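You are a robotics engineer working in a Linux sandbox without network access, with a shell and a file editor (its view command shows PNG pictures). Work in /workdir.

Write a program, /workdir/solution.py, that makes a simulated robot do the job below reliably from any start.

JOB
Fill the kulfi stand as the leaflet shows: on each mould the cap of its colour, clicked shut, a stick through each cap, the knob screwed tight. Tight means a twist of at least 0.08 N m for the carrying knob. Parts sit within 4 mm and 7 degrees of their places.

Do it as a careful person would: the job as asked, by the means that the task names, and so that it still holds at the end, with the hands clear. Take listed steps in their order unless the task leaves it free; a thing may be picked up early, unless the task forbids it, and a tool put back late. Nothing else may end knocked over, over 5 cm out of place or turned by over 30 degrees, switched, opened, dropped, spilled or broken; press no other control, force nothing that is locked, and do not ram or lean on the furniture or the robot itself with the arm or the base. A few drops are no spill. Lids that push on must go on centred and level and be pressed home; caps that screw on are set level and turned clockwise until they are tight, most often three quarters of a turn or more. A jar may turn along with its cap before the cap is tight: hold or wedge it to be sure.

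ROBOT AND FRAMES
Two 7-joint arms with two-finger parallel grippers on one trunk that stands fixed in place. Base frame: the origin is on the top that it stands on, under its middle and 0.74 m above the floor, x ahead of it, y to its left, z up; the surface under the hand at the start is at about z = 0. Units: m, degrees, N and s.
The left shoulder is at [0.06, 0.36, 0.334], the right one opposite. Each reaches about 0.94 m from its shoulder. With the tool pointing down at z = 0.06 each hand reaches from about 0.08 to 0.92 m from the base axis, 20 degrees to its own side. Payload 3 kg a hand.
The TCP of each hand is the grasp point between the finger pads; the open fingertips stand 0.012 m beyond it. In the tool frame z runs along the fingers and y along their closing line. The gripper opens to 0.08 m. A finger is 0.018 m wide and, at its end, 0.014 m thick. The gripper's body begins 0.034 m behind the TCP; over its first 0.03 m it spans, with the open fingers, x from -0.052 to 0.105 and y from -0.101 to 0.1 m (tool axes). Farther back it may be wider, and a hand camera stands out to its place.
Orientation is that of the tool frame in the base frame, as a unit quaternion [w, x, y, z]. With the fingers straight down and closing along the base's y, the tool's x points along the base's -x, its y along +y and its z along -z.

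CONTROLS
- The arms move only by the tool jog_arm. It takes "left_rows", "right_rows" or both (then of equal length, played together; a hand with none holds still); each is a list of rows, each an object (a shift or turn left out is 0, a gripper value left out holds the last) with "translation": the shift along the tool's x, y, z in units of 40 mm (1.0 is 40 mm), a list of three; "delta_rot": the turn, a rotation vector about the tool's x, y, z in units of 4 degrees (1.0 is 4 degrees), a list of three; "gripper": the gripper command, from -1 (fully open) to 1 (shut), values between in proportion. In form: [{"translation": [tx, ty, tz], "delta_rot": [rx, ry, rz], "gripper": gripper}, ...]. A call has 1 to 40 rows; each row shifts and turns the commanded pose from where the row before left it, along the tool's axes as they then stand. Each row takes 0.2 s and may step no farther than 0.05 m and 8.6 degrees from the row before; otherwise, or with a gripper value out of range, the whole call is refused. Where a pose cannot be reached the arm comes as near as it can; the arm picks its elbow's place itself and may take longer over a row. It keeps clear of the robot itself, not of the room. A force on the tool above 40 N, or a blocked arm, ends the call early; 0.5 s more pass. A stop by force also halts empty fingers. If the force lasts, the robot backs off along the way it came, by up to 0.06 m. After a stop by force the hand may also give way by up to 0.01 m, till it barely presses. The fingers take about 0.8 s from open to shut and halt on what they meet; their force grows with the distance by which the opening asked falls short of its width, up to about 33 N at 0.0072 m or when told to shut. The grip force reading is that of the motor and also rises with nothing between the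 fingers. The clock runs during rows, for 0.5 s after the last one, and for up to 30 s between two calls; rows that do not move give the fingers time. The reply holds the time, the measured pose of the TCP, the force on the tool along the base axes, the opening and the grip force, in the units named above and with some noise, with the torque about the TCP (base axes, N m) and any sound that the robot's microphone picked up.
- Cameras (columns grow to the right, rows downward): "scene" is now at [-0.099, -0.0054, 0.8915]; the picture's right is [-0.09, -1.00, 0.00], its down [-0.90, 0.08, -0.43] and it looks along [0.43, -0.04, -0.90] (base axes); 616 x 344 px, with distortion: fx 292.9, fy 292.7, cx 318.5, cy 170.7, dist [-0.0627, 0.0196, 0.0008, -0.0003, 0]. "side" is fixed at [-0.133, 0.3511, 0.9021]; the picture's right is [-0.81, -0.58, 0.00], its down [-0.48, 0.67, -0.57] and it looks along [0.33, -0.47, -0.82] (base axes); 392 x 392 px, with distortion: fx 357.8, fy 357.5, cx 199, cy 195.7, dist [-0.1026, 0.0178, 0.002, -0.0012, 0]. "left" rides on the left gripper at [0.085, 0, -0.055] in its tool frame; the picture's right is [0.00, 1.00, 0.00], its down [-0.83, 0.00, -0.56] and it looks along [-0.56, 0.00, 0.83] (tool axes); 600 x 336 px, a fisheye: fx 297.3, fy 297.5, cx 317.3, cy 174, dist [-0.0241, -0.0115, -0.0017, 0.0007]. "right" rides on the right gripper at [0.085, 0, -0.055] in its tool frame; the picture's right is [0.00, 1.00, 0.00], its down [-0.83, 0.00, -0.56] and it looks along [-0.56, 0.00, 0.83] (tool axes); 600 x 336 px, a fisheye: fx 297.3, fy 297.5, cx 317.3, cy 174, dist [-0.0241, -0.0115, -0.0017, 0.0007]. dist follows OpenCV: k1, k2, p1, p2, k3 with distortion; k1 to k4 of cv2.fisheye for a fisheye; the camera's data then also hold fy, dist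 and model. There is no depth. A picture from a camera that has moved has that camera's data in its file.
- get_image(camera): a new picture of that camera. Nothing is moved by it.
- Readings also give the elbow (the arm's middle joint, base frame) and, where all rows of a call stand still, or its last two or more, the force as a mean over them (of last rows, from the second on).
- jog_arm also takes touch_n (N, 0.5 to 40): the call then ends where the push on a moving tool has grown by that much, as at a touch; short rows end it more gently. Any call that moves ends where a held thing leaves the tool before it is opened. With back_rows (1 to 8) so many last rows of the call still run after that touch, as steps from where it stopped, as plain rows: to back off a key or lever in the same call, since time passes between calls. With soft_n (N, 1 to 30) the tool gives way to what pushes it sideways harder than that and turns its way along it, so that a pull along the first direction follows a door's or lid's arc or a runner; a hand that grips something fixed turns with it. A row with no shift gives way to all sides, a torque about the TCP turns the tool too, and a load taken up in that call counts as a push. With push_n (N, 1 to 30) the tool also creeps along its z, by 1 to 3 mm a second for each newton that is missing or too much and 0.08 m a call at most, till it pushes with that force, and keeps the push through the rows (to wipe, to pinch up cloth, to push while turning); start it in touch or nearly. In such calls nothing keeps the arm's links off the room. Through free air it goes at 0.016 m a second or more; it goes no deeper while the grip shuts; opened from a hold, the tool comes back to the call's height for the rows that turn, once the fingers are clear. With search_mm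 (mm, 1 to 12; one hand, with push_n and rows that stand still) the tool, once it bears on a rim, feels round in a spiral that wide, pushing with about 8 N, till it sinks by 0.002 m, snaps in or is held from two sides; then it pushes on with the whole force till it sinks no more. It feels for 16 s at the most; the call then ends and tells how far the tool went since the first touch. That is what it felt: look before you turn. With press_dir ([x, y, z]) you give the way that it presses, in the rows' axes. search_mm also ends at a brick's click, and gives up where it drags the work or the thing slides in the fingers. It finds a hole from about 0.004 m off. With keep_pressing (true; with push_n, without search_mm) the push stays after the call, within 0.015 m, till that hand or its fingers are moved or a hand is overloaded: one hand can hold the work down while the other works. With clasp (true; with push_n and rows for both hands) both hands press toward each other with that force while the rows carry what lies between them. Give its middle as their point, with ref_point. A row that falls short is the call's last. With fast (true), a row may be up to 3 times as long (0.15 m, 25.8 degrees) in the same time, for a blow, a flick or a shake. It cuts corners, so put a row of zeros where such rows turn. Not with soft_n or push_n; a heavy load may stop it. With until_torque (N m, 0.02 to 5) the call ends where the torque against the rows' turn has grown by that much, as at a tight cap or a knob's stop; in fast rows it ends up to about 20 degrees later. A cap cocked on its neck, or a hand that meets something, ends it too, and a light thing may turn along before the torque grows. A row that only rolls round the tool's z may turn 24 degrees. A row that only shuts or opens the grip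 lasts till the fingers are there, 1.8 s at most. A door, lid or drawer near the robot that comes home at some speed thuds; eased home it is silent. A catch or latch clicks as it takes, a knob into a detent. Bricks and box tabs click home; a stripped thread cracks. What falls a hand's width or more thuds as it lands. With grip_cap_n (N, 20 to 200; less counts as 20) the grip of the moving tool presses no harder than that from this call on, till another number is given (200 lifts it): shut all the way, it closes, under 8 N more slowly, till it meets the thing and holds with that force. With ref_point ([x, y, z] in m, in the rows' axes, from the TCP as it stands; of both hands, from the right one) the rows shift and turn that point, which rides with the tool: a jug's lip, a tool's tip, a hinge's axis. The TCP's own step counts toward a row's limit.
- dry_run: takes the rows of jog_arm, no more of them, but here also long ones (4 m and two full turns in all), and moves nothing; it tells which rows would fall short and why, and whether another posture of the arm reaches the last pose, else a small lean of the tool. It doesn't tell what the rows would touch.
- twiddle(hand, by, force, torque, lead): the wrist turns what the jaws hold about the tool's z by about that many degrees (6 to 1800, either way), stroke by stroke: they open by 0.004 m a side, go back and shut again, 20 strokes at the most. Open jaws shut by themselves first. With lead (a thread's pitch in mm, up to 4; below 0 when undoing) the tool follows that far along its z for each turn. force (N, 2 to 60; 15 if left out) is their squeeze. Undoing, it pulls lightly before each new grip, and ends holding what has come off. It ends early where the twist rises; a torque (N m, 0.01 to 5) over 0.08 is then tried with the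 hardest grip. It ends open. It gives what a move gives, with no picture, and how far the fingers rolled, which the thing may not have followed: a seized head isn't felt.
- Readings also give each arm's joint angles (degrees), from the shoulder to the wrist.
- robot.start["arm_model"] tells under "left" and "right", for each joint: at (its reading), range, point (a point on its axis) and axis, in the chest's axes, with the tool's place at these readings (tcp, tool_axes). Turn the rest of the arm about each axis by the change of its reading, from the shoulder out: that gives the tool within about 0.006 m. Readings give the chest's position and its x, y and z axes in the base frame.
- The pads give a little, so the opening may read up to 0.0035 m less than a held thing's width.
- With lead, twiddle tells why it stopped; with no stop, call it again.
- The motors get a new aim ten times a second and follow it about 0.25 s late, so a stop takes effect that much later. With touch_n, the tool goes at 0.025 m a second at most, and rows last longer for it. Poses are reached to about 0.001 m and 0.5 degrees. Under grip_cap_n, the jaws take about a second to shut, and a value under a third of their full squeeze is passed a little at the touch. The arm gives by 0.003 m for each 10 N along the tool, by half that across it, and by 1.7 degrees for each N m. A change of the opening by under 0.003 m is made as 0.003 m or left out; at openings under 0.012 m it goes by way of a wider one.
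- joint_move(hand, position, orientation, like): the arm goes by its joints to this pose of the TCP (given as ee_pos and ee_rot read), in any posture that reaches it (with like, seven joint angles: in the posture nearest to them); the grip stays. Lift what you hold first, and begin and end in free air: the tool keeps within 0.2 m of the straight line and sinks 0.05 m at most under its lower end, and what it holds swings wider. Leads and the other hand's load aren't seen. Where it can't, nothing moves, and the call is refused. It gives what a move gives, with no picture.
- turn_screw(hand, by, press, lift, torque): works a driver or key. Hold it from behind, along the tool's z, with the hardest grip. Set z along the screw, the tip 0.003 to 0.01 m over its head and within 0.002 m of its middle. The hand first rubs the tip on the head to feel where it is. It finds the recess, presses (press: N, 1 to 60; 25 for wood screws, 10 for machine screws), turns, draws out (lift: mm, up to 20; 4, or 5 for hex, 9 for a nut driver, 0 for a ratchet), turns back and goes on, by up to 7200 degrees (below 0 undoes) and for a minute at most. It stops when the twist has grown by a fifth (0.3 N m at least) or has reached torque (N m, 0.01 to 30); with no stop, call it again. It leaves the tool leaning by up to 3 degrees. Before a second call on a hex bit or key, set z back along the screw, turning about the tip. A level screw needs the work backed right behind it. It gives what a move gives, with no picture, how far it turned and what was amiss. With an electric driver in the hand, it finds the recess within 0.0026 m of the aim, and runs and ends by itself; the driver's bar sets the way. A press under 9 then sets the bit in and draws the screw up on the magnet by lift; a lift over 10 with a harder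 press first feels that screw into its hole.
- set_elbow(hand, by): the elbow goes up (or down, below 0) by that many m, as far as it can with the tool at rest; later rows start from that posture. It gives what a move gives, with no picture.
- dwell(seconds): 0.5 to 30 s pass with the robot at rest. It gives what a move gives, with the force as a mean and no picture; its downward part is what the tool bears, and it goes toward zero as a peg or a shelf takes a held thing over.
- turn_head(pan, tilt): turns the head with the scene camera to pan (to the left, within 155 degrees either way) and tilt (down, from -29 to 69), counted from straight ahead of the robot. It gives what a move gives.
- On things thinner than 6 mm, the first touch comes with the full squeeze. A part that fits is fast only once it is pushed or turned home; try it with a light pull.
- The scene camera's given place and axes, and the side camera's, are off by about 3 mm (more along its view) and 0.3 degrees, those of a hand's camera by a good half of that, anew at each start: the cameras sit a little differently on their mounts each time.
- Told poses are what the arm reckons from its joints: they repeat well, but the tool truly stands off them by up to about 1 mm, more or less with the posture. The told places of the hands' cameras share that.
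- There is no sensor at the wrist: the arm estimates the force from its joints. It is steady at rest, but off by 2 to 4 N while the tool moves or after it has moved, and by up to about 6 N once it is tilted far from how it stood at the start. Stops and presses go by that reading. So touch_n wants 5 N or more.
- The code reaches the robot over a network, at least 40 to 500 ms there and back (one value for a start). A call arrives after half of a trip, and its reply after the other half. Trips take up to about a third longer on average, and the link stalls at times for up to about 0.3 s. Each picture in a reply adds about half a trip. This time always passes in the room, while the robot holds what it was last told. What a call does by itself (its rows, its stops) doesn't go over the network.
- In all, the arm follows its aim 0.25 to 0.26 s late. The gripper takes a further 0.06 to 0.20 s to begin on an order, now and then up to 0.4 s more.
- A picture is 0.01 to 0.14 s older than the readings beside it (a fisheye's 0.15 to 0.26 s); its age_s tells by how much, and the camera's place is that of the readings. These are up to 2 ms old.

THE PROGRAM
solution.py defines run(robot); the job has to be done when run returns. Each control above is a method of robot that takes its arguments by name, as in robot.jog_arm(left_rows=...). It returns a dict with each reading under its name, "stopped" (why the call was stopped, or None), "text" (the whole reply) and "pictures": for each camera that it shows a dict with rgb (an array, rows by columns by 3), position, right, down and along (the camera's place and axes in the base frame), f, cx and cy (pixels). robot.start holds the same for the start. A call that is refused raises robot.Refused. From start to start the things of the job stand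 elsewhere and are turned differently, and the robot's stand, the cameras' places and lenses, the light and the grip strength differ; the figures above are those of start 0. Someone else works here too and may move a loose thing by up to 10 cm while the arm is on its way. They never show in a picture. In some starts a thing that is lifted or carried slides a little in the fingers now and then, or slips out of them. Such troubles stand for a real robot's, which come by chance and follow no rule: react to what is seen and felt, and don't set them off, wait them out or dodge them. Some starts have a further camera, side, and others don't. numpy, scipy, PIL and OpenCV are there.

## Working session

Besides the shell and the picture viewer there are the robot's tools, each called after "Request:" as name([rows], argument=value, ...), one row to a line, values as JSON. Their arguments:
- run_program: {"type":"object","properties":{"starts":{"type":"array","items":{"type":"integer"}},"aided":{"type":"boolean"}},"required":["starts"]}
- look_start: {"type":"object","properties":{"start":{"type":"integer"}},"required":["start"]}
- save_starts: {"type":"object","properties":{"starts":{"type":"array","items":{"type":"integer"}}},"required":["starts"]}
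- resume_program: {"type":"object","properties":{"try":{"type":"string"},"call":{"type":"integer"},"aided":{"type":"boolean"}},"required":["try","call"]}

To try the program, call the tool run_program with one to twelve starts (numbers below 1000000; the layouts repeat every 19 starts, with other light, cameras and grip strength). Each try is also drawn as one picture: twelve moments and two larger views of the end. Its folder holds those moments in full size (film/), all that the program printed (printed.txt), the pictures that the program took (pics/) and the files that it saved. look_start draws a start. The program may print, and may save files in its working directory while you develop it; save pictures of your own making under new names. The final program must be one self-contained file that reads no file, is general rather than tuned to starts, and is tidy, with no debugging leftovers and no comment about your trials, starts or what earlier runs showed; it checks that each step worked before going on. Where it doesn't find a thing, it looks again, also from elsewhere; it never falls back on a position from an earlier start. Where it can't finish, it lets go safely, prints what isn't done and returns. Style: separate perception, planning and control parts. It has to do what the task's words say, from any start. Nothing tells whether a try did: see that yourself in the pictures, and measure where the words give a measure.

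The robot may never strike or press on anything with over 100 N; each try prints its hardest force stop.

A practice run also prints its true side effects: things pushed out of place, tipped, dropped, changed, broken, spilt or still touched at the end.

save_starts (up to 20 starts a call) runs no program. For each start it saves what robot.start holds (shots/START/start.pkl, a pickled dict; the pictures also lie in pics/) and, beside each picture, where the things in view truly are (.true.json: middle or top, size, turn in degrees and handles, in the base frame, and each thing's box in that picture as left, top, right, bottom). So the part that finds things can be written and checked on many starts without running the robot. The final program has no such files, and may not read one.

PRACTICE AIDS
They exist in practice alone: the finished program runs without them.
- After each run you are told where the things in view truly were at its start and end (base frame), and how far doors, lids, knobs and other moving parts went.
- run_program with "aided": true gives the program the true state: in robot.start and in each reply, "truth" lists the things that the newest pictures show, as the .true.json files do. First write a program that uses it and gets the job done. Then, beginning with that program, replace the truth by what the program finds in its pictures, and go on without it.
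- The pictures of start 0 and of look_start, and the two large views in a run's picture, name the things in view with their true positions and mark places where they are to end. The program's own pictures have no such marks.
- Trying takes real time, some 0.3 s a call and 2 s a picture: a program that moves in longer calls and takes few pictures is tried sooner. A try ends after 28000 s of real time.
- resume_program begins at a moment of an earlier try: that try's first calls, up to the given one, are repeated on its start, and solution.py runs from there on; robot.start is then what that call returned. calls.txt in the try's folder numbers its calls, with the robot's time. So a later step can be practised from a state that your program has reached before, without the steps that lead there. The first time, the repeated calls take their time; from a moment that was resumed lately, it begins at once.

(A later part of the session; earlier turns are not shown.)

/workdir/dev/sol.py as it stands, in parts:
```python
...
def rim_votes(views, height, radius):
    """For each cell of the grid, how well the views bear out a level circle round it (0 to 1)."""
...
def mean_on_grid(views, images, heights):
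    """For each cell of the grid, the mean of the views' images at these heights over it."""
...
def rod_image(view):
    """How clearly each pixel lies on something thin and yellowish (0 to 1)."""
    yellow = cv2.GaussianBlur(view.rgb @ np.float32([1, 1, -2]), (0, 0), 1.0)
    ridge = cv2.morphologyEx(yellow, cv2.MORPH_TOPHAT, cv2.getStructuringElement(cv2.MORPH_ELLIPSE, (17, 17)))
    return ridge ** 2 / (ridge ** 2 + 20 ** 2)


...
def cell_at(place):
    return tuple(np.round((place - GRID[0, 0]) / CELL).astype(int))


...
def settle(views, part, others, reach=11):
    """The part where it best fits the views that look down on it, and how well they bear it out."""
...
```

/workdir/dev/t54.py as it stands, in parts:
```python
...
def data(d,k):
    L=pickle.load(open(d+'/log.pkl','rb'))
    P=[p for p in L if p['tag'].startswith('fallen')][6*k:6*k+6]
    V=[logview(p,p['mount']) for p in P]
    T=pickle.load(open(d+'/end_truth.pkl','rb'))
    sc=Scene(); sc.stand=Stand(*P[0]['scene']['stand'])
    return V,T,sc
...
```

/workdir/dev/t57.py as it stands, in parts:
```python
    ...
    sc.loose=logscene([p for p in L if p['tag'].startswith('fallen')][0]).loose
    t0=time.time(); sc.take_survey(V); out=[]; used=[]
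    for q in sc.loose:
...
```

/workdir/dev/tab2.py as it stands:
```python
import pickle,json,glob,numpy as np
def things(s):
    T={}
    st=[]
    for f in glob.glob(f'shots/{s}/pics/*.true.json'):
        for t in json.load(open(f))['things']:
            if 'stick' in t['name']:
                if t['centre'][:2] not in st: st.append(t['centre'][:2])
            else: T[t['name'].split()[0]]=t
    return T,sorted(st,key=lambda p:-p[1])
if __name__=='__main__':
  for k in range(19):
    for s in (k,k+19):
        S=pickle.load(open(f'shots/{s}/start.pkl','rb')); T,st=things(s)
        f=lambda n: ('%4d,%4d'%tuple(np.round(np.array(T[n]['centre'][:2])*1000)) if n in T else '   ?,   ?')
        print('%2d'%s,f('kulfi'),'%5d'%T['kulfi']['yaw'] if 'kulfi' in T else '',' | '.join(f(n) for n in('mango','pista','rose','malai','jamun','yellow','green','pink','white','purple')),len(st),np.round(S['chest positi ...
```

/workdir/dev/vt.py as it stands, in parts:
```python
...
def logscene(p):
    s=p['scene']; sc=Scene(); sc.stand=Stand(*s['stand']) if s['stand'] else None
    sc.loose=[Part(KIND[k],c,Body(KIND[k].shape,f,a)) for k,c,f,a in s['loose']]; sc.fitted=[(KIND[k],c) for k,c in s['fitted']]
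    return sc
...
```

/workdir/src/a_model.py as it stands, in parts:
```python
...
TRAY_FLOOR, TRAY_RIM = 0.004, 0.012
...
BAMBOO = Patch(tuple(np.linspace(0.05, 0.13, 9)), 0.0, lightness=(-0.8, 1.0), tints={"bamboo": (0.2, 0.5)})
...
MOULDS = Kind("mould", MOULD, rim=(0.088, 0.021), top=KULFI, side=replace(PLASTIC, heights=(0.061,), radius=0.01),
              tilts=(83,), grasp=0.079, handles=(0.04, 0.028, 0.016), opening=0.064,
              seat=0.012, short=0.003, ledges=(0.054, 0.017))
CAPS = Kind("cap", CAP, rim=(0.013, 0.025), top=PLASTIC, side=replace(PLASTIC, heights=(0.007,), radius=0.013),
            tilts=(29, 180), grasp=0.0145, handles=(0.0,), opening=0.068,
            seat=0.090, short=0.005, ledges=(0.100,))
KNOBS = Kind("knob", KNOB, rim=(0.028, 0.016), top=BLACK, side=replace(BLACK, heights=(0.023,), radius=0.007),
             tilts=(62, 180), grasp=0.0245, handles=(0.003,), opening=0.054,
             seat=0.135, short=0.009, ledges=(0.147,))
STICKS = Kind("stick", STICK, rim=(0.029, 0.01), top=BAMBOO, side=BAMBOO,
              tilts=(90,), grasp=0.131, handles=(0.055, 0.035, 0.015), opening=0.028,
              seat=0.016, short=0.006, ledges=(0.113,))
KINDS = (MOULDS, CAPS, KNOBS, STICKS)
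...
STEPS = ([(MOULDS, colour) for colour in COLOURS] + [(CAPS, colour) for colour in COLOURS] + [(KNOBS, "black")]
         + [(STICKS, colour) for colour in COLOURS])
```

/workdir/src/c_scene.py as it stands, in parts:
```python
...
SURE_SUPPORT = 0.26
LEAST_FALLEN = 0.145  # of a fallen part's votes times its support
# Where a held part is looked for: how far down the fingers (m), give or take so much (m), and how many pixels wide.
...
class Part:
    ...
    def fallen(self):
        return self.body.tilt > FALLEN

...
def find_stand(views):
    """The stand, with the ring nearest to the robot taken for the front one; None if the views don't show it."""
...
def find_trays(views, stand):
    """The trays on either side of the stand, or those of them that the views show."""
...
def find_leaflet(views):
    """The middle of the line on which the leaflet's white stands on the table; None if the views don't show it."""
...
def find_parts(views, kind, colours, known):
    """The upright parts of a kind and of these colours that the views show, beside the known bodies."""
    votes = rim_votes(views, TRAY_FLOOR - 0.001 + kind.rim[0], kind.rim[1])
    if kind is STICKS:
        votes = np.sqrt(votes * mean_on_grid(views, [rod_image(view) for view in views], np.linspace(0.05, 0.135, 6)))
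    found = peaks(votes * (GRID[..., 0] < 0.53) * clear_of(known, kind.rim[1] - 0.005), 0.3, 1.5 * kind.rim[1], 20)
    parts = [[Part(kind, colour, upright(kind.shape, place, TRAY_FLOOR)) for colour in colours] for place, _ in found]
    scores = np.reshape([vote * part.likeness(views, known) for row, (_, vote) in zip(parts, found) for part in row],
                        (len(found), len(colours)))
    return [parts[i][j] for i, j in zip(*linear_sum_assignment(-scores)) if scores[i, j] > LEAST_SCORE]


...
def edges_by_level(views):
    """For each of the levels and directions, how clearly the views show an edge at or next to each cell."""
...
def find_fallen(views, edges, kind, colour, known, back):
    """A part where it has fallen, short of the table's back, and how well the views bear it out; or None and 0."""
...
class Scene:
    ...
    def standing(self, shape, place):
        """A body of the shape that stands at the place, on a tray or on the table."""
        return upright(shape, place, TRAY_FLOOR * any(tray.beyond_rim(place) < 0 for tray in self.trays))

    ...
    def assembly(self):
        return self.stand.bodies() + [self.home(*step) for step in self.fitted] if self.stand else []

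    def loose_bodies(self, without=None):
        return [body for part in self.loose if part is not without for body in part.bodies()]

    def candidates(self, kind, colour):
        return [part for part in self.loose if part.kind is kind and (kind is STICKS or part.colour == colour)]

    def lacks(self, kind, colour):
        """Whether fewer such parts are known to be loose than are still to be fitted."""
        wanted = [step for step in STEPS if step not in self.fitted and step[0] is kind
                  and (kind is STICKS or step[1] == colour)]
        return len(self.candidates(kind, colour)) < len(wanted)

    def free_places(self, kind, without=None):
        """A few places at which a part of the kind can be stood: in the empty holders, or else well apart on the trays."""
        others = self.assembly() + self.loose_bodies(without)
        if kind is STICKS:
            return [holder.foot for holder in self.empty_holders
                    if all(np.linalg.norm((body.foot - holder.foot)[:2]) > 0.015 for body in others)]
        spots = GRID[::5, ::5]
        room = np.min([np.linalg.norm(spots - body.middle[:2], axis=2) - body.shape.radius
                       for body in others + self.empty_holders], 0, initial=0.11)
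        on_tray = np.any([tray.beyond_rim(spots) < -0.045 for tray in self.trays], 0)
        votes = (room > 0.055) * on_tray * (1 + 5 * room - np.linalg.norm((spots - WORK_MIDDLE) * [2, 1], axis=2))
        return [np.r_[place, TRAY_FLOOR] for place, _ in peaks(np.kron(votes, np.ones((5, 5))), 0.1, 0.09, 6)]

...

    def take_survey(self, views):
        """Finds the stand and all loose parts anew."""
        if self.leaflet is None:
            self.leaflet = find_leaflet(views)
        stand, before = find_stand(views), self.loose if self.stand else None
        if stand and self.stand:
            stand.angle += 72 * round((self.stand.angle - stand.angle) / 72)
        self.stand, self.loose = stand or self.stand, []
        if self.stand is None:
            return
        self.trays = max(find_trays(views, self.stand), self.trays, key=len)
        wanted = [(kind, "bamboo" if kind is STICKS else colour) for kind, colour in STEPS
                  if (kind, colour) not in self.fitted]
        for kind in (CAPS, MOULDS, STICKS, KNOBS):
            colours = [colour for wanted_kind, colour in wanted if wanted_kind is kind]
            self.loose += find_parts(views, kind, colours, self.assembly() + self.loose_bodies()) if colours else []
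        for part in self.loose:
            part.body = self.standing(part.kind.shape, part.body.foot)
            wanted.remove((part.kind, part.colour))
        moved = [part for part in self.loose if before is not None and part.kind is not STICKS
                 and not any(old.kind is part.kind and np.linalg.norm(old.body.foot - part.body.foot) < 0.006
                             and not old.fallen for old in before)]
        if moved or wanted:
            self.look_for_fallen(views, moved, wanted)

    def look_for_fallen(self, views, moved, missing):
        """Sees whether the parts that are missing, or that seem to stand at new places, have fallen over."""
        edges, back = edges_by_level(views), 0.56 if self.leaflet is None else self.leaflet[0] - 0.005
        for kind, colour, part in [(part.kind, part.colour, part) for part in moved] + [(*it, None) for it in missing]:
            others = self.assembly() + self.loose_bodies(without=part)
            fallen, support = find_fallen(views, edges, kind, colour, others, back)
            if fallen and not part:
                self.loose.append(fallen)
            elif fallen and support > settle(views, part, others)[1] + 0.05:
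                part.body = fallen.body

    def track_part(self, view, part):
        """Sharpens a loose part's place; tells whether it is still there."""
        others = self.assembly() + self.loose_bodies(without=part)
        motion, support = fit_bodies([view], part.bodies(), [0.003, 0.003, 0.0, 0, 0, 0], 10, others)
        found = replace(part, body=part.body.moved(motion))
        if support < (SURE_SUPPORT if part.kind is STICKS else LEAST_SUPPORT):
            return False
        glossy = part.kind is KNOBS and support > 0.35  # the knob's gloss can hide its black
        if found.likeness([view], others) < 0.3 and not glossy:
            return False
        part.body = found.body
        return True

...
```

```bash
cd /workdir/dev; for f in t49 t50 t51 t52 t53 t54; do echo "#### $f"; head -c 2600 $f.py; done; echo; echo '#### vt'; cat vt.py; echo '### t3'; cat t3.py; cat sol.py
```

```text
#### t49
from t3 import *
for s,q in ((10,[-56,56,117,142,-49,78,-197]),(17,[-32,56,107,128,-54,81,-198]),(2,[-91,55,126,160,-65,49,46])):
    sc=truth_scene(s); sp=space_of(sc); arm=arms_of(s)['left']; q=np.array(q,float)
    sw=np.clip(q[0]+0.8*q[2],-80,60)
    way=np.vstack([np.linspace(q,[sw,-15,0,120,0,85,q[6]],9),np.linspace([sw,-15,0,120,0,85,q[6]],[sw,-64,0,150,0,85,q[6]],3)[1:],np.linspace([sw,-64,0,150,0,85,q[6]],PARKED,6)[1:]])
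    hand,links,_=arm.spheres(way)
    print(s,sc.leaflet); print(np.c_[way.round(),hand[:,-1]*100,(hand[...,2].min(1)-0.215)*100,(sp.room_gap(hand).min(1)-0.03)*100,(np.linalg.norm((links[:,3]-arm.base)[:,:2],axis=1)-0.075)*100,arm.clearance(way,sp)*100].round().astype(int))
#### t50
from vt import *
# tray detection on the first survey of all runs of the given batches
for d in sorted([d for a in sys.argv[1:] for d in glob.glob(f'/workdir/runs/{a}*')]):
    try: L=pickle.load(open(d+'/log.pkl','rb'))
    except Exception: continue
    P=[p for p in L if 'survey' in p['tag']][:6]
    V=[logview(p,p['mount']) for p in P]
    old=sol.peaks; got=[]
    def pk(v,l,a,c):
        r=old(v,0.1,a,3); got.append(r); return old(v,l,a,c)
    sol.peaks=pk
    T=find_trays(V); sol.peaks=old
    print(d.split('/')[-1],[(t.centre.round(3).tolist(),t.angle) for t in T],[(p.round(2).tolist(),round(s,2)) for p,s in got[0]])
#### t51
from vt import *
L=pickle.load(open('runs/029_start41/log.pkl','rb'))
ims=[]
for i in (60,61,68,75,76,83,84,85):
    p=L[i]; v=logview(p,p['mount']); sc=logscene(p)
    b=[q.body for q in sc.loose if q.kind is KNOBS] or logheld(p,v)
    ims.append(draw(v,[b[0].contour(v.eye,0.004)[0]],390,str(i),pad=40))
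tile(ims,cols=4)
#### t52
from vt import *
ims=[]
for d in sorted(glob.glob('/workdir/runs/030*')):
    L=pickle.load(open(d+'/log.pkl','rb'))
    P=[p for p in L if p['tag'].startswith('fallen')][:6]
    V=[logview(p,p['mount']) for p in P]
    acc=0;W=0
    for v in V:
        px,w=grid_in(v,0.015); w=w**6; acc=acc+v.sample(v.rgb,px)*w[...,None]; W=W+w
    im=(255*((acc/(W[...,None]+1e-9))/255).clip(0,1)**0.7).astype(np.uint8)[::-1,::-1][:,60:-60]
    im=np.ascontiguousarray(cv2.resize(im,None,fx=1.3,fy=1.3)[:330]); cv2.putText(im,d[-7:],(3,14),0,0.5,(255,255,0)); ims.append(im)
    T=pickle.load(open(d+'/end_truth.pkl','rb'))
    print(d[-7:],[(t['name'].replace('mould cap','cap').replace('bamboo ',''),t['centre'][2],t['tilt']) for t in T if t['tilt']>4 or ('cap' in t['name'] and t['centre'][2]>0.02)])
tile(ims,cols=2)
#### t53
from vt import *
# close crops of fallen parts in the best survey view
ims=[]
for d in sorted(glob.glob('/workdir/runs/030*')):
    L=pickle.load(open(d+'/log.pkl','rb'))
    P=[p for p in L if p['tag'].startswith('fallen')][:6]
    V=[logview(p,p['mount']) for p in P]
    T=pickle.load(open(d+'/end_truth.pkl','rb'))
    for t in T:
        if t['tilt']>4 and 'stick' not in t['name'] and t['centre'][2]>0:
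            c=np.array(t['centre']); v=max(V,key=lambda v:v.shows(c[None])[0]*unit(v.eye-c)[2])
            ims.append(draw(v,[c[None]],220,t['name'][:12]+' %d'%t['tilt'],pad=42))
tile(ims,cols=7)
#### t54
from vt import *
names=dict(mango='yellow',pista='green',rose='pink',malai='white',jamun='purple')
def data(d,k):
    L=pickle.load(open(d+'/log.pkl','rb'))
    P=[p for p in L if p['tag'].startswith('fallen')][6*k:6*k+6]
    V=[logview(p,p['mount']) for p in P]
    T=pickle.load(open(d+'/end_truth.pkl','rb'))
    sc=Scene(); sc.stand=Stand(*P[0]['scene']['stand'])
    return V,T,sc
def ident(t):
    k=CAPS if 'cap' in t['name'] else MOULDS if 'mould' in t['name'] else STICKS if 'stick' in t['name'] else None
    w=t['name'].split()[0]; return k,names.get(w,w)
if __name__=='__main__':
  ims=[]; kind=KIND[sys.argv[1]]
  for d in sorted(glob.glob('/workdir/runs/030*')):
    V,T,sc=data(d,int(sys.argv[2])); t0=time.time(); E=edges_by_level(V); out=[]
    todo=[t for t in T if ident(t)[0] is kind and (t['tilt']>5 or kind is not STICKS)] or [None]
    if kind in (CAPS,MOULDS): todo=[t for i,t in enumerate(todo) if t['tilt']>5 or ident(t)[1]=='white' or i==int(d[-2:])%5]
    found=[]
    for me in todo+[None]*(kind is STICKS):
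        known=sc.stand.bodies()+found
        for t in T:
            k,c=ident(t)
            if k and t['tilt']<6 and t is not me: known+=Part(k,'',upright(k.shape,t['centre'],t['foot_top_z'][0])).bodies()
        col=ident(me)[1] if me else 'black' if kind is KNOBS else 'bamboo'
        part,s,v=find_fallen(V,E,kind,col,known)
        if kind is STICKS: found.append(part.body); me=min(todo,key=lambda t:np.linalg.norm(part.body.middle-t['centre']))
        up=find_parts(V,kind,[col],known) if kind is not STICKS else []
        su=settle(V,up[0],known)[1] if up else 0
        out.append(f"{col[:3]} s{s:.2f} v{v:.2f} t{part.body.tilt:.0f} up{su:.2f}"+(f" true{me['tilt']} e{np.linalg.norm(part.body.middle-me['centre'])*1000:.0f}" if me else ''))
        w=max(V,key=lambda w:w.shows(part.body.middle[None])[0]*unit(w.eye-part.body.middle)[2])
        ims.append(draw(w,[visible_contour(w,[part.body])[0]],155,d[-2:]+' '+out[-1][4:20],pad=12))
    print(d[-7:],'%.0fs'%(time.time()-t0),' | '.join(out),flush=True)
  tile(ims,cols=10,out=f'/workdir/dev/{kind.name}.png')

#### vt
import sys,pickle,glob,json,time
import numpy as np
np.set_printoptions(precision=4,suppress=True,linewidth=200)
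src=''.join(open(f).read() for f in sorted(glob.glob('/workdir/src/[a-z]_*.py')))
open('/workdir/dev/sol.py','w').write(src)
sys.path.insert(0,'/workdir/dev')
from sol import *
import sol
def tile(ims,out='/workdir/dev/a.png',cols=4):
    H=max(i.shape[0] for i in ims); W=max(i.shape[1] for i in ims)
    ims=[np.pad(i,((0,H-i.shape[0]),(0,W-i.shape[1]),(0,0))) for i in ims]
    while len(ims)%cols: ims.append(ims[0]*0)
    cv2.imwrite(out,np.vstack([np.hstack(ims[j:j+cols]) for j in range(0,len(ims),cols)])[...,::-1])
def draw(v,pts,size=450,label='',full=False,pad=8,gamma=0.75):
    if not isinstance(pts,list): pts=[pts]
    uv=[v.project(p) for p in pts if len(p)]; H,W=v.rgb.shape[:2]
    if full or not uv: lo,hi=np.array([0,0]),np.array([W,H])
    else:
        a=np.vstack(uv); lo=np.clip(a.min(0)-pad,0,[W-8,H-8]).astype(int); hi=np.clip(a.max(0)+pad,lo+8,[W,H]).astype(int)
    z=size/max(hi-lo); im=(255*(v.rgb[lo[1]:hi[1],lo[0]:hi[0]]/255)**gamma).astype(np.uint8); im=cv2.resize(im,None,fx=z,fy=z,interpolation=cv2.INTER_CUBIC)
    for u,c in zip(uv,[(255,0,0),(0,255,255),(255,0,255),(0,255,0),(255,128,0)]*20):
        for q in (u-lo+0.5)*z-0.5: cv2.circle(im,(int(round(q[0])),int(round(q[1]))),1,c,-1)
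    im=np.ascontiguousarray(im[::-1,::-1]); cv2.putText(im,label,(3,14),0,0.45,(255,255,0),1); return im
def logview(p,mount=CAMERA_MOUNT):
    h=p['cam']; return View(p,p['read'][h+'_ee_pos'],p['read'][h+'_gripper_width'],mount)
def startview(S,h,mount=CAMERA_MOUNT): return View(S['pictures'][h],S[h+'_ee_pos'],0.08,mount)
KIND={k.name:k for k in (MOULDS,CAPS,KNOBS,STICKS)}
def logscene(p):
    s=p['scene']; sc=Scene(); sc.stand=Stand(*s['stand']) if s['stand'] else None
    sc.loose=[Part(KIND[k],c,Body(KIND[k].shape,f,a)) for k,c,f,a in s['loose']]; sc.fitted=[(KIND[k],c) for k,c in s['fitted']]
    return sc
def logheld(p,v):
    h=p['scene']['held']
    return [] if not h else [Body(KIND[h[0]].shape,h[2],h[3]).moved((v.tool,v.tcp))]
def plot(curves,label='',lo=-1,hi=1,size=(400,200),marks=()):
    im=np.full((size[1],size[0],3),255,np.uint8); Y=lambda y:(hi-np.clip(y,lo,hi))/(hi-lo)*(size[1]-1)
    cv2.line(im,(0,int(Y(0))),(size[0],int(Y(0))),(200,200,200)); cv2.rectangle(im,(0,0),(size[0]-1,size[1]-1),(150,150,150))
    for c,col in zip(curves,[(255,0,0),(200,170,0),(0,0,0),(0,0,255),(0,160,0)]):
        cv2.polylines(im,[np.c_[np.linspace(0,size[0]-1,len(c)),Y(c)].astype(np.int32)],False,col)
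    for m in marks: x=int(m/len(curves[0])*size[0]); cv2.line(im,(x,0),(x,size[1]),(0,200,0))
    cv2.putText(im,label,(3,12),0,0.4,(0,0,160),1); return im
### t3
from vt import *
from tab2 import things
names=dict(mango=0,pista=1,rose=2,malai=3,jamun=4)
ROOM=pickle.load(open('/workdir/dev/room.pkl','rb'))
def truth_scene(s):
    T,st=things(s); sc=Scene(); sc.stand=Stand(np.array(T['kulfi']['centre'][:2]),(T['kulfi']['yaw']-90-144)%72+144.)
    for n,k in names.items(): sc.loose.append(Part(MOULDS,COLOURS[k],upright(MOULD,T[n]['centre'],T[n]['foot_top_z'][0])))
    for n in COLOURS: sc.loose.append(Part(CAPS,n,upright(CAP,T[n]['centre'],0.004)))
    y,p=np.array(T['yellow']['centre']),np.array(T['pink']['centre']); sc.loose.append(Part(KNOBS,'black',upright(KNOB,y+0.1035*unit(y-p),0.004)))
    for x in st: sc.loose.append(Part(STICKS,'bamboo',upright(STICK,x,0.004)))
    if s in ROOM: sc.trays=[Tray(*t) for t in ROOM[s][0]]; sc.leaflet=ROOM[s][1]
    else:
        a=T['yellow']['yaw']+90; c=y[:2]+0.015*heading(a)-0.018*heading(a+90)
        sc.trays=[Tray(c,a),Tray(np.array([0.372,c[1]+0.597]),0.)]; sc.leaflet=np.array([0.552,c[1]+0.295])
    return sc
def arms_of(s):
    S=pickle.load(open(f'shots/{s}/start.pkl','rb'))
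    arms={h:Arm(S['arm_model'][h],np.array(S['chest position'])) for h in HANDS}
    for h,o in(('left','right'),('right','left')): arms[h].neighbours+=arms[o].capsules(PARKED)
    return arms
def space_of(sc,part=None): return Space(sc.assembly()+sc.loose_bodies(part),sc.trays,sc.leaflet)
if __name__=='__main__':
  for s in map(int,sys.argv[1:]):
    sc=truth_scene(s); arms=arms_of(s)
    use='right'; out=[]; t=time.time()
    for kind,c in STEPS:
        part=sc.candidates(kind,c)[0]; sp=space_of(sc,part)
        pl=plan_pick(arms,sp,kind,part.body,aim_at_home(kind,c,sc),lambda h,p:0.8*(h!=use))
        if pl is None: out.append('NONE')
        else:
            use=pl.hand; ok=plan_travel(arms[use],PARKED,pl.posture,sp) is not None
            out.append('%s%s:%.1f%s'%(use[0],'%+d'%pl.pose[4] if pl.pose[4] else '',pl.cost,'s'*int(pl.sidestep.any())+('' if ok else '!T')))
        sc.loose.remove(part); sc.fitted.append((kind,c))
    print(s,' '.join(out[:5]),'|',' '.join(out[5:10]),'|',out[10],'|',' '.join(out[11:]),'%.0fs'%(time.time()-t),flush=True)
"""Fills the kulfi stand as its leaflet shows: moulds, caps, knob, sticks.

The parts of this file: the model of the things, perception, planning, control, and the job.
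Lengths are in metres and angles in degrees; places are in the base frame unless told otherwise.
"""
from contextlib import suppress
from dataclasses import dataclass, replace

import cv2
import numpy as np
from scipy.optimize import linear_sum_assignment
from scipy.spatial.transform import Rotation

# ======================================================================================
# Model: the things of the job and the hand
# ======================================================================================

HANDS = ("left", "right")
UP = np.array([0.0, 0.0, 1.0])
FINGERTIP = 0.012  # how far the fingers reach beyond the TCP
FINGER_WIDTH = 0.018
FALLEN, UPSIDE_DOWN = 10.0, 155.0  # the tilts from which a part counts as such

# The leaflet's view from above, counter-clockwise from the ring at the front.
COLOURS = ("yellow", "green", "pink", "white", "purple")


@dataclass(frozen=True)
class Shape:
    """A round solid, as (height, radius) pairs measured from its foot."""
    outline: tuple            # its outer profile, from the bottom up
    circles: tuple            # the rims and colour borders that show in a picture
    flanks: tuple = ()        # the pieces of the outline whose sides show as straight edges
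    bore: tuple = (1.0, 0.0)  # hollow from this height up, within this radius

    @property
    def height(self):
        return self.outline[-1][0]

    @property
    def radius(self):
        return max(r for _, r in self.outline)

    def width_at(self, height):
        """What the jaws read when they hold it at that height."""
        return 2 * np.interp(height + np.linspace(-0.008, 0.008, 9), *zip(*self.outline)).max() - 0.0005


MOULD = Shape(outline=((0.0, 0.0125), (0.051, 0.0188), (0.071, 0.021), (0.088, 0.021)),
              circles=((0.088, 0.021), (0.071, 0.021), (0.051, 0.0188), (0.0, 0.0125)),
              flanks=(0, 1, 2), bore=(0.075, 0.0203))
CAP = Shape(outline=((0.0, 0.025), (0.013, 0.025), (0.0131, 0.008), (0.023, 0.008)),
            circles=((0.0, 0.025), (0.0, 0.0218), (0.013, 0.025), (0.023, 0.008), (0.0131, 0.008), (0.021, 0.0035)),
            flanks=(0, 2), bore=(0.0, 0.0))
KNOB = Shape(outline=((0.0, 0.0077), (0.0204, 0.0077), (0.0205, 0.0164), (0.030, 0.0164), (0.0315, 0.013)),
             circles=((0.0, 0.0077), (0.0205, 0.0165), (0.0305, 0.016)), flanks=(0, 2))
STICK = Shape(outline=((0.0, 0.003), (0.14, 0.003)), circles=((0.0, 0.003), (0.14, 0.003)), flanks=(0,))
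STICK_SIDES = replace(STICK, circles=())
STICK_BEVEL = 0.001
HOLDER = Shape(outline=((0.0, 0.01), (0.029, 0.01)), circles=((0.0, 0.01), (0.029, 0.01)), flanks=(0,))
DISC = Shape(outline=((0.0, 0.092), (0.009, 0.092)), circles=((0.0, 0.092), (0.009, 0.092)))
RING = Shape(outline=((0.046, 0.0214), (0.054, 0.0214)),
             circles=((0.046, 0.0214), (0.054, 0.0214), (0.046, 0.0178)), bore=(0.0, 0.0178))
CUP = Shape(outline=((0.009, 0.016), (0.017, 0.016)), circles=((0.017, 0.016), (0.017, 0.0137)), bore=(0.0, 0.0137))
POST = Shape(outline=((0.009, 0.006), (0.135, 0.006), (0.1351, 0.003), (0.147, 0.003)),
             circles=((0.135, 0.006), (0.147, 0.003)), flanks=(0, 2))
RING_CIRCLE = 0.064
TRAY_SIZE = np.array([0.315, 0.296])
TRAY_FLOOR, TRAY_RIM = 0.004, 0.012
LEAFLET_WIDTH = 0.44


@dataclass(frozen=True, eq=False)
class Patch:
    """Circles round a part's axis on which it shows its colour, and how that looks against the fingers' grey."""
    heights: tuple
    radius: float
    tints: dict       # by colour: log(red / green) and log(yellow / blue)
    lightness: tuple  # the least and the most, as the log of a ratio


KULFI = Patch((0.088,), 0.008, lightness=(-0.4, 1.0),
              tints={"yellow": (0.18, 0.88), "green": (-0.11, 0.40), "pink": (0.30, 0.10),
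                     "white": (0.07, 0.15), "purple": (0.28, -0.20)})
PLASTIC = Patch((0.013,), 0.017, lightness=(-0.6, 1.0),
                tints={"yellow": (0.23, 1.25), "green": (-0.52, 0.32), "pink": (0.59, 0.08),
                       "white": (0.03, 0.05), "purple": (0.43, -0.42)})
BLACK = Patch((0.030,), 0.008, lightness=(-3.0, -0.6), tints={"black": (0.0, 0.0)})
BAMBOO = Patch(tuple(np.linspace(0.05, 0.13, 9)), 0.0, lightness=(-0.8, 1.0), tints={"bamboo": (0.2, 0.5)})


@dataclass(frozen=True, eq=False)
class Kind:
    """What the parts of one kind share. Heights are measured from the part's foot."""
    name: str
    shape: Shape
    rim: tuple       # (height, radius) of the circle by which it is found from above
    top: Patch       # its colour when it stands
    side: Patch      # its colour when it has fallen
    tilts: tuple     # the tilts at which it comes to rest when it falls
    grasp: float     # where the TCP is when it is held
< truncated lines 275-1723 >
...ds["right"]
        self.scene = Scene()
        self.surveys = 0
        self.held = None   # the part in the hand, with its body in the tool's axes
        self.way_out = []  # the corners of the way up from a grasp, while the hand is on it
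        self.step = None
        self.tried = []    # the steps, hands and pitches that were tried
        self.sounds = {step: [] for step in STEPS}  # what was heard during each step
        self.faults = dict.fromkeys(STEPS, "not reached")  # the steps that are not done, and why

    def space(self, without=None):
        return Space(self.scene.assembly() + self.scene.loose_bodies(without), self.scene.trays, self.scene.leaflet)

    # ---- looking about

    def get_ready(self):
        for hand in self.hands.values():
            hand.rise(0.34)
            hand.go(np.r_[min(hand.pose[0], 0.42), hand.pose[1:]])
            mount, support = find_mount(hand.look())
            if support > 0.4:
                hand.mount = mount
        self.use("left")

    def use(self, side):
        """Parks the other arm."""
        self.hands[HANDS[1 - HANDS.index(side)]].travel(PARKED, self.space())
        self.hand = self.hands[side]

    def survey(self):
        """Looks over the whole table with both hands, each time from other places."""
        places, views = SURVEY_PLACES + SURVEY_SHIFTS[self.surveys % len(SURVEY_SHIFTS)], []
        self.surveys += 1
        for side in sorted(HANDS, key=lambda side: side != self.hand.side):
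            self.use(side)
            for place in places[::-1] if views else places:
                posture = plan_view(self.hand.arm, place * [1, 1 if side == "left" else -1, 1], self.space())
                if posture is not None:
                    self.hand.travel(posture, self.space())
                    views.append(self.hand.look())
        self.scene.take_survey(views)

    # ---- taking, carrying and setting down

    def held_body(self):
        return self.held.body.moved((self.hand.axes, self.hand.pose[:3]))

    def hold(self, part, body, axes, tcp):
        self.held = replace(part, body=body.moved((axes.T, -axes.T @ tcp)))

    def is_gripping(self):
        return self.held is not None and abs(self.hand.opening - self.held.kind.width) < 0.003

    def check_grip(self):
        if not self.is_gripping():
            raise Trouble(f"the {self.held.kind.name} is not between the fingers")

    def plan_for(self, part, aim, body=None):
        def bias(hand, pitch):
            return 0.8 * (hand != self.hand.side) + 0.7 * self.tried.count((self.step, hand, pitch)) ** 2

        return plan_pick(self.arms, self.space(part), part.kind, body or part.body, aim, bias)

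    def sight(self, part, pose):
        """Looks at a loose part; gives the grasp pose for where it is now."""
        if not self.scene.track_part(self.hand.look(), part):
            raise Trouble(f"the {part.colour} {part.kind.name} is not where it was")
        return grasp_poses(part.kind, part.body, [pose[3]], pose[4])[0]

    def approach(self, plan, opening):
        """Brings the plan's hand high over the plan's pose."""
        self.tried.append((self.step, plan.hand, plan.pose[4]))
        self.use(plan.hand)
        self.hand.travel(plan.posture, self.space())
        self.hand.grip(opening)
        self.way_out = way_up(plan.pose, plan.sidestep, HOVER_HEIGHT)
        self.hand.go(self.way_out[-1])

    def pick(self, part, plan):
        """Takes a loose part and lifts it clear of all else."""
        self.approach(plan, part.kind.opening)
        hand, kind = self.hand, part.kind
        hand.go(lookout(plan, part.body.at(kind.rim[0])))
        pose = self.sight(part, plan.pose)
        for corner in way_up(pose, plan.sidestep, HOVER_HEIGHT)[-2:0:-1] + [lifted(pose, CLOSE_OVER)]:
            hand.go(corner)
        hand.go(self.sight(part, pose))
        self.scene.take_up(part)
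        hand.grip(0.0)
        self.hold(part, part.body, hand.axes, hand.pose[:3])
        self.held.body.foot[1] = 0.0
        self.check_grip()
        self.leave(carry_height(kind))
        self.check_grip()

    def leave(self, height=HOVER_HEIGHT):
        """Takes the hand up to the height, the way that it came."""
        for corner in self.way_out[:-1]:
            if corner[2] > self.hand.pose[2] - 0.01:
                self.hand.go(corner)
        self.way_out = []
        self.hand.rise(height)

    def carry(self, aims):
        """Takes the lifted part over the aim that is best to reach; gives that aim."""
        hand, kind, space, options = self.hand, self.held.kind, self.space(), []
        for aim in aims:
            ends, costs = aim.poses(kind, self.held.body, space)
            if len(ends):
                goals, costs = plan_carries(hand.arm, hand.posture[None], hand.pose[None], ends, costs, space)
                options.append((costs[0], goals[0], aim))
        cost, goal, aim = min(options, key=lambda option: option[0], default=(np.inf, None, None))
        if not np.isfinite(cost):
            raise Trouble(f"there is no way to carry the {kind.name}")
        hand.go(at_height(goal, hand.pose[2]), turn=goal[3] - hand.pose[3])
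        self.check_grip()
        return aim

    def look_at_held(self):
        """Sees how the part sits between the fingers."""
        view = self.hand.look()
        self.check_grip()
        body = track_held(view, self.held.body.moved((view.tool, view.tcp)))
        if body is None:
            raise Trouble(f"the held {self.held.kind.name} can't be made out")
        self.hold(self.held, body, view.tool, view.tcp)
        return view, body

    def release(self):
        self.hand.grip(self.held.kind.opening)
        self.held = None

    def set_down(self, places):
        """Stands the lifted part at one of the places."""
        foot = self.carry([aim_at_rest(place) for place in places]).foot
        with suppress(Trouble):
            self.look_at_held()
        self.check_grip()
        rest = pose_for(self.held.body, foot, self.hand.pose[3])
        self.hand.go(lifted(rest, CLOSE_OVER + 0.01))
        self.hand.feel_down(rest)
        self.scene.loose.append(replace(self.held, body=upright(self.held.kind.shape, foot, foot[2])))
        self.release()
        self.leave()

    def shift(self, part, suits):
        """Moves a part to a free place that suits; tells whether there was a way."""
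        for place in self.scene.free_places(part.kind, part):
            plan = suits(place) and self.plan_for(part, aim_at_rest(place))
            if plan:
                self.pick(part, plan)
                self.set_down([place])
                return True
        return False

    def make_way(self, part, aim):
        """For a part that can't go to its aim in one grasp: moves it to where it can, or else moves a neighbour off."""
        def distance(point):
            return np.linalg.norm((point - part.body.foot)[:2])

        neighbours = [other for other in self.scene.loose
                      if other is not part and other.kind is not STICKS and distance(other.body.foot) < 0.13]
        if not (self.shift(part, lambda place: self.plan_for(part, aim, upright(part.kind.shape, place, place[2])))
                or any(self.shift(other, lambda place: distance(place) > 0.15)
                       for other in sorted(neighbours, key=lambda other: distance(other.body.foot)))):
            raise Trouble(f"there is no way to take the {part.colour} {part.kind.name}")

    def fetch(self, kind, colour):
        """Brings a part over its home on the stand."""
        if not self.scene.candidates(kind, colour):
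            raise Trouble(f"the {kind.name} is not to be seen")
        aim = aim_at_home(kind, colour, self.scene)
        for _ in range(4):
            for part in self.scene.candidates(kind, colour):
                plan = self.plan_for(part, aim)
                if plan:
                    self.pick(part, plan)
                    self.carry([aim])
                    return
            self.make_way(part, aim)
        raise Trouble(f"the {kind.name} is hemmed in")

    # ---- fitting

    def line_up(self, colour):
        """Brings the held part's foot close over its place on the stand; gives the pose that has it home."""
        kind = self.held.kind
        for attempt in range(5):
            view, body = self.look_at_held()
            if not self.scene.track_stand(view, [body]):
                raise Trouble("the stand is not where it was")
            foot, receiver = self.scene.home(kind, colour).foot, self.scene.receiver(kind, colour)
            if receiver and attempt:
                found, support = self.scene.locate(view, receiver, [body])
                if support >= LEAST_SUPPORT:
                    foot[:2] = found.foot[:2]
            home = pose_for(self.held.body, foot, self.hand.pose[3])
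            if self.space().hand_gap(home[None], kind.opening)[0] < 0.0:
                raise Trouble(f"the {kind.name} has slid so far that the hand has no room at the stand")
            self.hand.go(lifted(home, waiting_height(kind) - kind.seat))
            if attempt and np.linalg.norm((foot - body.foot)[:2]) < 0.0015:
                break
        return home

    def lower(self, home):
        """Lowers the held part to its home, feeling round where it catches on a rim; tells whether it got there."""
        hand, kind = self.hand, self.held.kind
        for level in (*kind.ledges, kind.seat):
            if self.held_body().foot[2] < level - 0.003 or not hand.feel_down(lifted(home, level - kind.seat)):
                continue
            self.check_grip()
            foot = self.held_body().foot
            if foot[2] > kind.seat + kind.short and abs(foot[2] - level) < 0.004:
                hand.press(8, 2, search_mm=3)
                self.check_grip()
                foot = self.held_body().foot
                home = np.r_[hand.pose[:2], home[2:]]
            if foot[2] <= kind.seat + kind.short or foot[2] > level - 0.003:
                return foot[2] <= kind.seat + kind.short
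        return False

    def put_on(self, kind, colour):
        """Brings a part to the stand and lets go of it in its place."""
        self.fetch(kind, colour)
        for _ in range(3):
            home = self.line_up(colour)
            if self.lower(home) or kind is not STICKS and self.look_at_held()[1].foot[2] <= kind.seat + kind.short:
                foot = self.held_body().foot
                self.release()
                self.scene.fitted.append((kind, colour))
                return foot
            self.hand.rise(home[2] + waiting_height(kind) - kind.seat)
        raise Trouble(f"the {kind.name} did not go into its place")

    def finds_at_home(self, kind, colour):
        """Brings an empty hand over a part's home; tells whether the part is in it."""
        plan = self.plan_for(Part(kind, colour, self.scene.home(kind, colour)), aim_at_home(kind, colour, self.scene))
        if plan is None:
            raise Trouble(f"there is no way to the {kind.name}")
        self.approach(plan, kind.opening)
        return self.scene.check_home(self.hand.look(), kind, colour, kind.short)

    def fingertips_onto(self, point, opening):
        """Sets the fingertips on a level top at the point; gives how much higher than that they meet it."""
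        top = np.r_[point + FINGERTIP * UP, self.hand.pose[3], 0.0]
        self.hand.go(lifted(top, 0.01))
        self.hand.grip(opening)
        if not self.hand.feel_down(top):
            raise Trouble("the fingertips met nothing")
        return self.hand.pose[2] - top[2]

    def click_shut(self, foot):
        for _ in range(2):
            self.fingertips_onto(np.r_[foot[:2], CAPS.seat + CAPS.rim[0]], 0.023)
            self.hand.press(30, 2.4)
            if any("snap" in sound for sound in self.hand.sounds):
                return
        raise Trouble("the cap did not click")

    def screw_tight(self, foot):
        self.hand.go([*foot + KNOBS.grasp * UP, self.hand.pose[3], 0.0])
        if not any(self.hand.screw(900, TIGHT) for _ in range(5)):
            raise Trouble("the knob did not come tight")
        if self.fingertips_onto(np.r_[self.hand.pose[:2], KNOBS.seat + KNOB.height], 0.012) > 0.005:
            raise Trouble("the knob has jammed before it was down")

    def take_step(self, kind, colour):
        """Puts a part on, unless it was set on before or has fallen into its home, and makes it fast."""
        if self.scene.stand is None:
            raise Trouble("the stand is not to be seen")
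        if ((kind, colour) in self.scene.fitted or self.scene.lacks(kind, colour)) and self.finds_at_home(kind, colour):
            foot = self.scene.home(kind, colour).foot
        else:
            foot = self.put_on(kind, colour)
        if kind is CAPS:
            self.click_shut(foot)
        if kind is KNOBS:
            self.screw_tight(foot)
        self.leave()
        if not self.scene.check_home(self.hand.look(), kind, colour):
            raise Trouble(f"the {kind.name} is not to be seen on the stand")

    # ---- the whole

    def let_go(self):
        """Ends with the hand empty and clear of the work; what it still holds is stood at a free place."""
        if self.is_gripping():
            with suppress(Trouble):
                self.leave(carry_height(self.held.kind))
                self.set_down(self.scene.free_places(self.held.kind))
        if self.held:
            self.release()
        self.leave()

    def attempt(self, kind, colour):
        """Takes a step; after a trouble it lets go and looks about anew."""
        self.step = kind, colour
        for hand in self.hands.values():
            hand.sounds = self.sounds[kind, colour]
        try:
            self.take_step(kind, colour)
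            del self.faults[kind, colour]
        except Trouble as trouble:
            print(f"{colour} {kind.name}: {trouble}; looking again")
            self.faults[kind, colour] = str(trouble)
            for remedy in (self.let_go, self.survey):
                with suppress(Trouble):
                    remedy()

    def do(self):
        """Takes the leaflet's steps kind by kind; one that fails comes again after the others of its kind."""
        self.get_ready()
        self.survey()
        for kind in KINDS:
            for colour in ATTEMPTS * [colour for step_kind, colour in STEPS if step_kind is kind]:
                if (BELOW.get(kind), colour) in self.faults:
                    self.faults[kind, colour] = f"its {BELOW[kind].name} is not done"
                elif (kind, colour) in self.faults:
                    self.attempt(kind, colour)
        self.hand.travel(PARKED, self.space())


def run(robot):
    job = Job(robot)
    try:
        job.do()
    except Trouble as trouble:
        print(f"Stopped: {trouble}")
    for (kind, colour), fault in job.faults.items():
        print(f"Not done: {colour} {kind.name} ({fault})")
```

```bash
cd /workdir; export OMP_NUM_THREADS=1 OPENBLAS_NUM_THREADS=1; cat > dev/t58.py <<'E'
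from t54 import *
# upright stick evidence: true sticks against empty holders
k=int(sys.argv[1])
for d in sorted(glob.glob('/workdir/runs/030*')):
    L=pickle.load(open(d+'/log.pkl','rb')); V,T,sc=data(d,k)
    first=logscene([p for p in L if p['scene']['loose']][0])
    R=mean_on_grid(V,[rod_image(v) for v in V],np.linspace(0.05,0.135,6)); H=rim_votes(V,0.032,0.01)
    out=[]
    for q in first.loose:
        if q.kind is not STICKS: continue
        there=any('stick' in t['name'] and t['tilt']<8 and np.linalg.norm(q.body.middle-t['centre'])<0.02 for t in T)
        i,j=cell_at(q.body.foot[:2]); r=R[i-2:i+3,j-2:j+3].max(); h=H[i-2:i+3,j-2:j+3].max()
        s=settle(V,q,[])[1]
        out.append((there,f"r{r:.2f} h{h:.2f} s{s:.2f}"))
    print(d[-2:],'STICK',' | '.join(o for t,o in out if t),'  EMPTY',' | '.join(o for t,o in out if not t),flush=True)
E
(python3 dev/t58.py 0 > /tmp/o0.txt 2>&1 & sleep 2; python3 dev/t58.py 1 > /tmp/o1.txt 2>&1; wait); cat /tmp/o0.txt /tmp/o1.txt | cut -c1-170
```

```text
20 STICK r0.65 h0.59 s0.45 | r0.70 h0.69 s0.43 | r0.63 h0.60 s0.41   EMPTY r0.20 h0.80 s0.09 | r0.12 h0.83 s0.09
22 STICK r0.42 h0.67 s0.54 | r0.58 h0.62 s0.45 | r0.68 h0.63 s0.54   EMPTY r0.03 h0.53 s0.02 | r0.21 h0.73 s0.07
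24 STICK r0.64 h0.61 s0.48 | r0.67 h0.59 s0.40 | r0.60 h0.61 s0.42   EMPTY r0.09 h0.88 s0.04 | r0.12 h0.80 s0.08
25 STICK r0.68 h0.65 s0.46 | r0.67 h0.65 s0.42 | r0.63 h0.60 s0.29   EMPTY r0.25 h0.87 s0.11 | r0.34 h0.83 s0.19
28 STICK r0.63 h0.74 s0.38 | r0.68 h0.67 s0.44 | r0.64 h0.62 s0.36   EMPTY r0.25 h0.83 s0.15 | r0.14 h0.83 s0.11
31 STICK r0.74 h0.73 s0.39 | r0.72 h0.68 s0.42 | r0.64 h0.55 s0.28   EMPTY r0.23 h0.84 s0.10 | r0.14 h0.84 s0.10
38 STICK r0.44 h0.31 s0.35 | r0.44 h0.56 s0.40 | r0.59 h0.52 s0.30   EMPTY r0.29 h0.88 s0.12 | r0.24 h0.79 s0.09
41 STICK r0.63 h0.60 s0.56 | r0.55 h0.50 s0.52 | r0.39 h0.40 s0.40   EMPTY r0.12 h0.85 s0.20 | r0.10 h0.74 s0.07
44 STICK r0.62 h0.76 s0.44 | r0.70 h0.64 s0.44 | r0.63 h0.63 s0.42   EMPTY r0.23 h0.78 s0.15 | r0.16 h0.78 s0.09
47 STICK r0.58 h0.62 s0.45 | r0.61 h0.38 s0.39 | r0.60 h0.64 s0.41   EMPTY r0.27 h0.78 s0.09 | r0.10 h0.79 s0.07
20 STICK r0.72 h0.62 s0.38 | r0.76 h0.66 s0.49 | r0.72 h0.59 s0.39   EMPTY r0.29 h0.86 s0.16 | r0.20 h0.87 s0.13
22 STICK r0.73 h0.72 s0.46 | r0.71 h0.51 s0.44 | r0.74 h0.70 s0.52   EMPTY r0.15 h0.76 s0.06 | r0.23 h0.75 s0.15
24 STICK r0.70 h0.59 s0.49 | r0.68 h0.70 s0.45 | r0.67 h0.57 s0.47   EMPTY r0.29 h0.85 s0.13 | r0.14 h0.79 s0.14
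25 STICK r0.74 h0.58 s0.50 | r0.72 h0.55 s0.42 | r0.74 h0.59 s0.35   EMPTY r0.36 h0.89 s0.15 | r0.33 h0.85 s0.12
28 STICK r0.65 h0.75 s0.45 | r0.71 h0.63 s0.46 | r0.68 h0.69 s0.35   EMPTY r0.38 h0.79 s0.20 | r0.40 h0.78 s0.17
31 STICK r0.75 h0.74 s0.36 | r0.76 h0.66 s0.36 | r0.73 h0.56 s0.40   EMPTY r0.48 h0.85 s0.18 | r0.29 h0.83 s0.11
38 STICK r0.65 h0.46 s0.43 | r0.61 h0.47 s0.47 | r0.59 h0.47 s0.17   EMPTY r0.46 h0.87 s0.12 | r0.27 h0.77 s0.10
41 STICK r0.70 h0.62 s0.51 | r0.66 h0.57 s0.38 | r0.69 h0.54 s0.50   EMPTY r0.31 h0.87 s0.12 | r0.19 h0.73 s0.14
44 STICK r0.68 h0.75 s0.45 | r0.74 h0.60 s0.49 | r0.71 h0.59 s0.40   EMPTY r0.40 h0.77 s0.18 | r0.44 h0.68 s0.16
47 STICK r0.72 h0.62 s0.45 | r0.66 h0.48 s0.42 | r0.69 h0.65 s0.33   EMPTY r0.43 h0.85 s0.13 | r0.25 h0.74 s0.12
```

```bash
cd /workdir; export OMP_NUM_THREADS=1 OPENBLAS_NUM_THREADS=1; cat dev/ed.py; cat > /tmp/e.py <<'E'
import sys; sys.path.insert(0,'/workdir/dev')
from ed import *
p='/workdir/src/c_scene.py'
s=open(p).read()
a=s.index('    def take_survey(self, views):'); b=s.index('    def track_part(self, view, part):')
s=s[:a]+'''    def take_survey(self, views):
        """Finds the stand and all loose parts anew; a part that does not stand where it stood gets a closer search."""
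        def stood_there(part):
            return any(old.kind is part.kind and not old.fallen
                       and np.linalg.norm((old.body.foot - part.body.foot)[:2]) < 0.006 for old in before)

        if self.leaflet is None:
            self.leaflet = find_leaflet(views)
        stand, before = find_stand(views), self.loose if self.stand else None
        if stand and self.stand:
            stand.angle += 72 * round((self.stand.angle - stand.angle) / 72)
        self.stand, self.loose = stand or self.stand, []
        if self.stand is None:
            return
        self.trays = max(find_trays(views, self.stand), self.trays, key=len)
        for kind in (CAPS, MOULDS, STICKS, KNOBS):
            found = find_parts(views, kind, self.missing(kind), self.assembly() + self.loose_bodies() + self.empty_holders)
            self.loose += [replace(part, body=self.standing(kind.shape, part.body.foot))
                           for part in found if before is None or stood_there(part)]
        edges = edges_by_level(views) if any(self.missing(kind) for kind in KINDS) else None
        for kind in (CAPS, MOULDS, STICKS, KNOBS):
            for colour in self.missing(kind):
                self.search(views, edges, kind, colour)

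    def search(self, views, edges, kind, colour):
        """Adds a missing part to the loose ones if the views show it, standing or fallen."""
        known, back = self.assembly() + self.loose_bodies(), 0.56 if self.leaflet is None else self.leaflet[0] - 0.005
        finds = [find_fallen(views, edges, kind, colour, known, back)]
        for part in find_parts(views, kind, 3 * [colour], known):
            part.body = self.standing(kind.shape, part.body.foot)
            support = settle(views, part, known)[1]
            finds += [(part, support + 0.05)] * (support > LEAST_STANDING)
        part, _ = max(finds, key=lambda find: find[1])
        self.loose += [part] * bool(part)

'''+s[b:]
a=s.index('    def lacks(self, kind, colour):'); b=s.index('    def free_places(')
s=s[:a]+'''    def missing(self, kind):
        """The colours of the parts of a kind that are neither on the stand nor known to be loose."""
        colours = [step[1] for step in STEPS if step[0] is kind and step not in self.fitted]
        if kind is STICKS:
            return (len(colours) - len(self.candidates(kind, None))) * list(BAMBOO.tints)
        return [colour for colour in colours if not self.candidates(kind, colour)]

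'''+s[b:]
s=s.replace('''LEAST_FALLEN = 0.145''','''LEAST_STANDING = 0.24  # of the support for a part that stands at a new place
LEAST_FALLEN = 0.145''')
s=s.replace('''    votes = rim_votes(views, TRAY_FLOOR - 0.001 + kind.rim[0], kind.rim[1])
    if kind is STICKS:''','''    if not colours:
        return []
    votes = rim_votes(views, TRAY_FLOOR - 0.001 + kind.rim[0], kind.rim[1])
    if kind is STICKS:''')
open(p,'w').write(s)
E
python3 /tmp/e.py
sed -i 's/^    t0=time.time(); sc.take_survey(V)/    sc.empty_holders=[q.bodies()[1] for q in logscene([p for p in L if p["scene"]["loose"]][0]).loose if q.kind is STICKS and not any(np.linalg.norm(o.body.foot-q.body.foot)<0.01 for o in sc.loose)]\n&/' dev/t57.py
(python3 dev/t57.py 0 > /tmp/o0.txt 2>&1 & sleep 2; python3 dev/t57.py 1 > /tmp/o1.txt 2>&1; wait); cat /tmp/o0.txt /tmp/o1.txt | cut -c1-330
```

```text
def edit(p,*pairs):
    s=open(p).read()
    for a,b in pairs:
        assert s.count(a)==1,(p,s.count(a),a[:70])
        s=s.replace(a,b)
    open(p,'w').write(s)
def between(p,a,b,new):
    s=open(p).read(); i=s.index(a); j=s.index(b,i) if b else len(s)
    open(p,'w').write(s[:i]+new+s[j:])
Traceback (most recent call last):
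  File "/workdir/dev/t57.py", line 8, in <module>
    t0=time.time(); sc.take_survey(V); out=[]; used=[]
                    ~~~~~~~~~~~~~~^^^
  File "/workdir/dev/sol.py", line 786, in take_survey
    self.search(views, edges, kind, colour)
    ~~~~~~~~~~~^^^^^^^^^^^^^^^^^^^^^^^^^^^^
  File "/workdir/dev/sol.py", line 795, in search
    finds += [(part, support + 0.05)] * (support > LEAST_STANDING)
             ~~~~~~~~~~~~~~~~~~~~~~~~~^~~~~~~~~~~~~~~~~~~~~~~~~~~~
TypeError: can't multiply sequence by non-int of type 'numpy.bool'
Traceback (most recent call last):
  File "/workdir/dev/t57.py", line 8, in <module>
    t0=time.time(); sc.take_survey(V); out=[]; used=[]
                    ~~~~~~~~~~~~~~^^^
  File "/workdir/dev/sol.py", line 786, in take_survey
    self.search(views, edges, kind, colour)
    ~~~~~~~~~~~^^^^^^^^^^^^^^^^^^^^^^^^^^^^
  File "/workdir/dev/sol.py", line 795, in search
    finds += [(part, support + 0.05)] * (support > LEAST_STANDING)
             ~~~~~~~~~~~~~~~~~~~~~~~~~^~~~~~~~~~~~~~~~~~~~~~~~~~~~
TypeError: can't multiply sequence by non-int of type 'numpy.bool'
```

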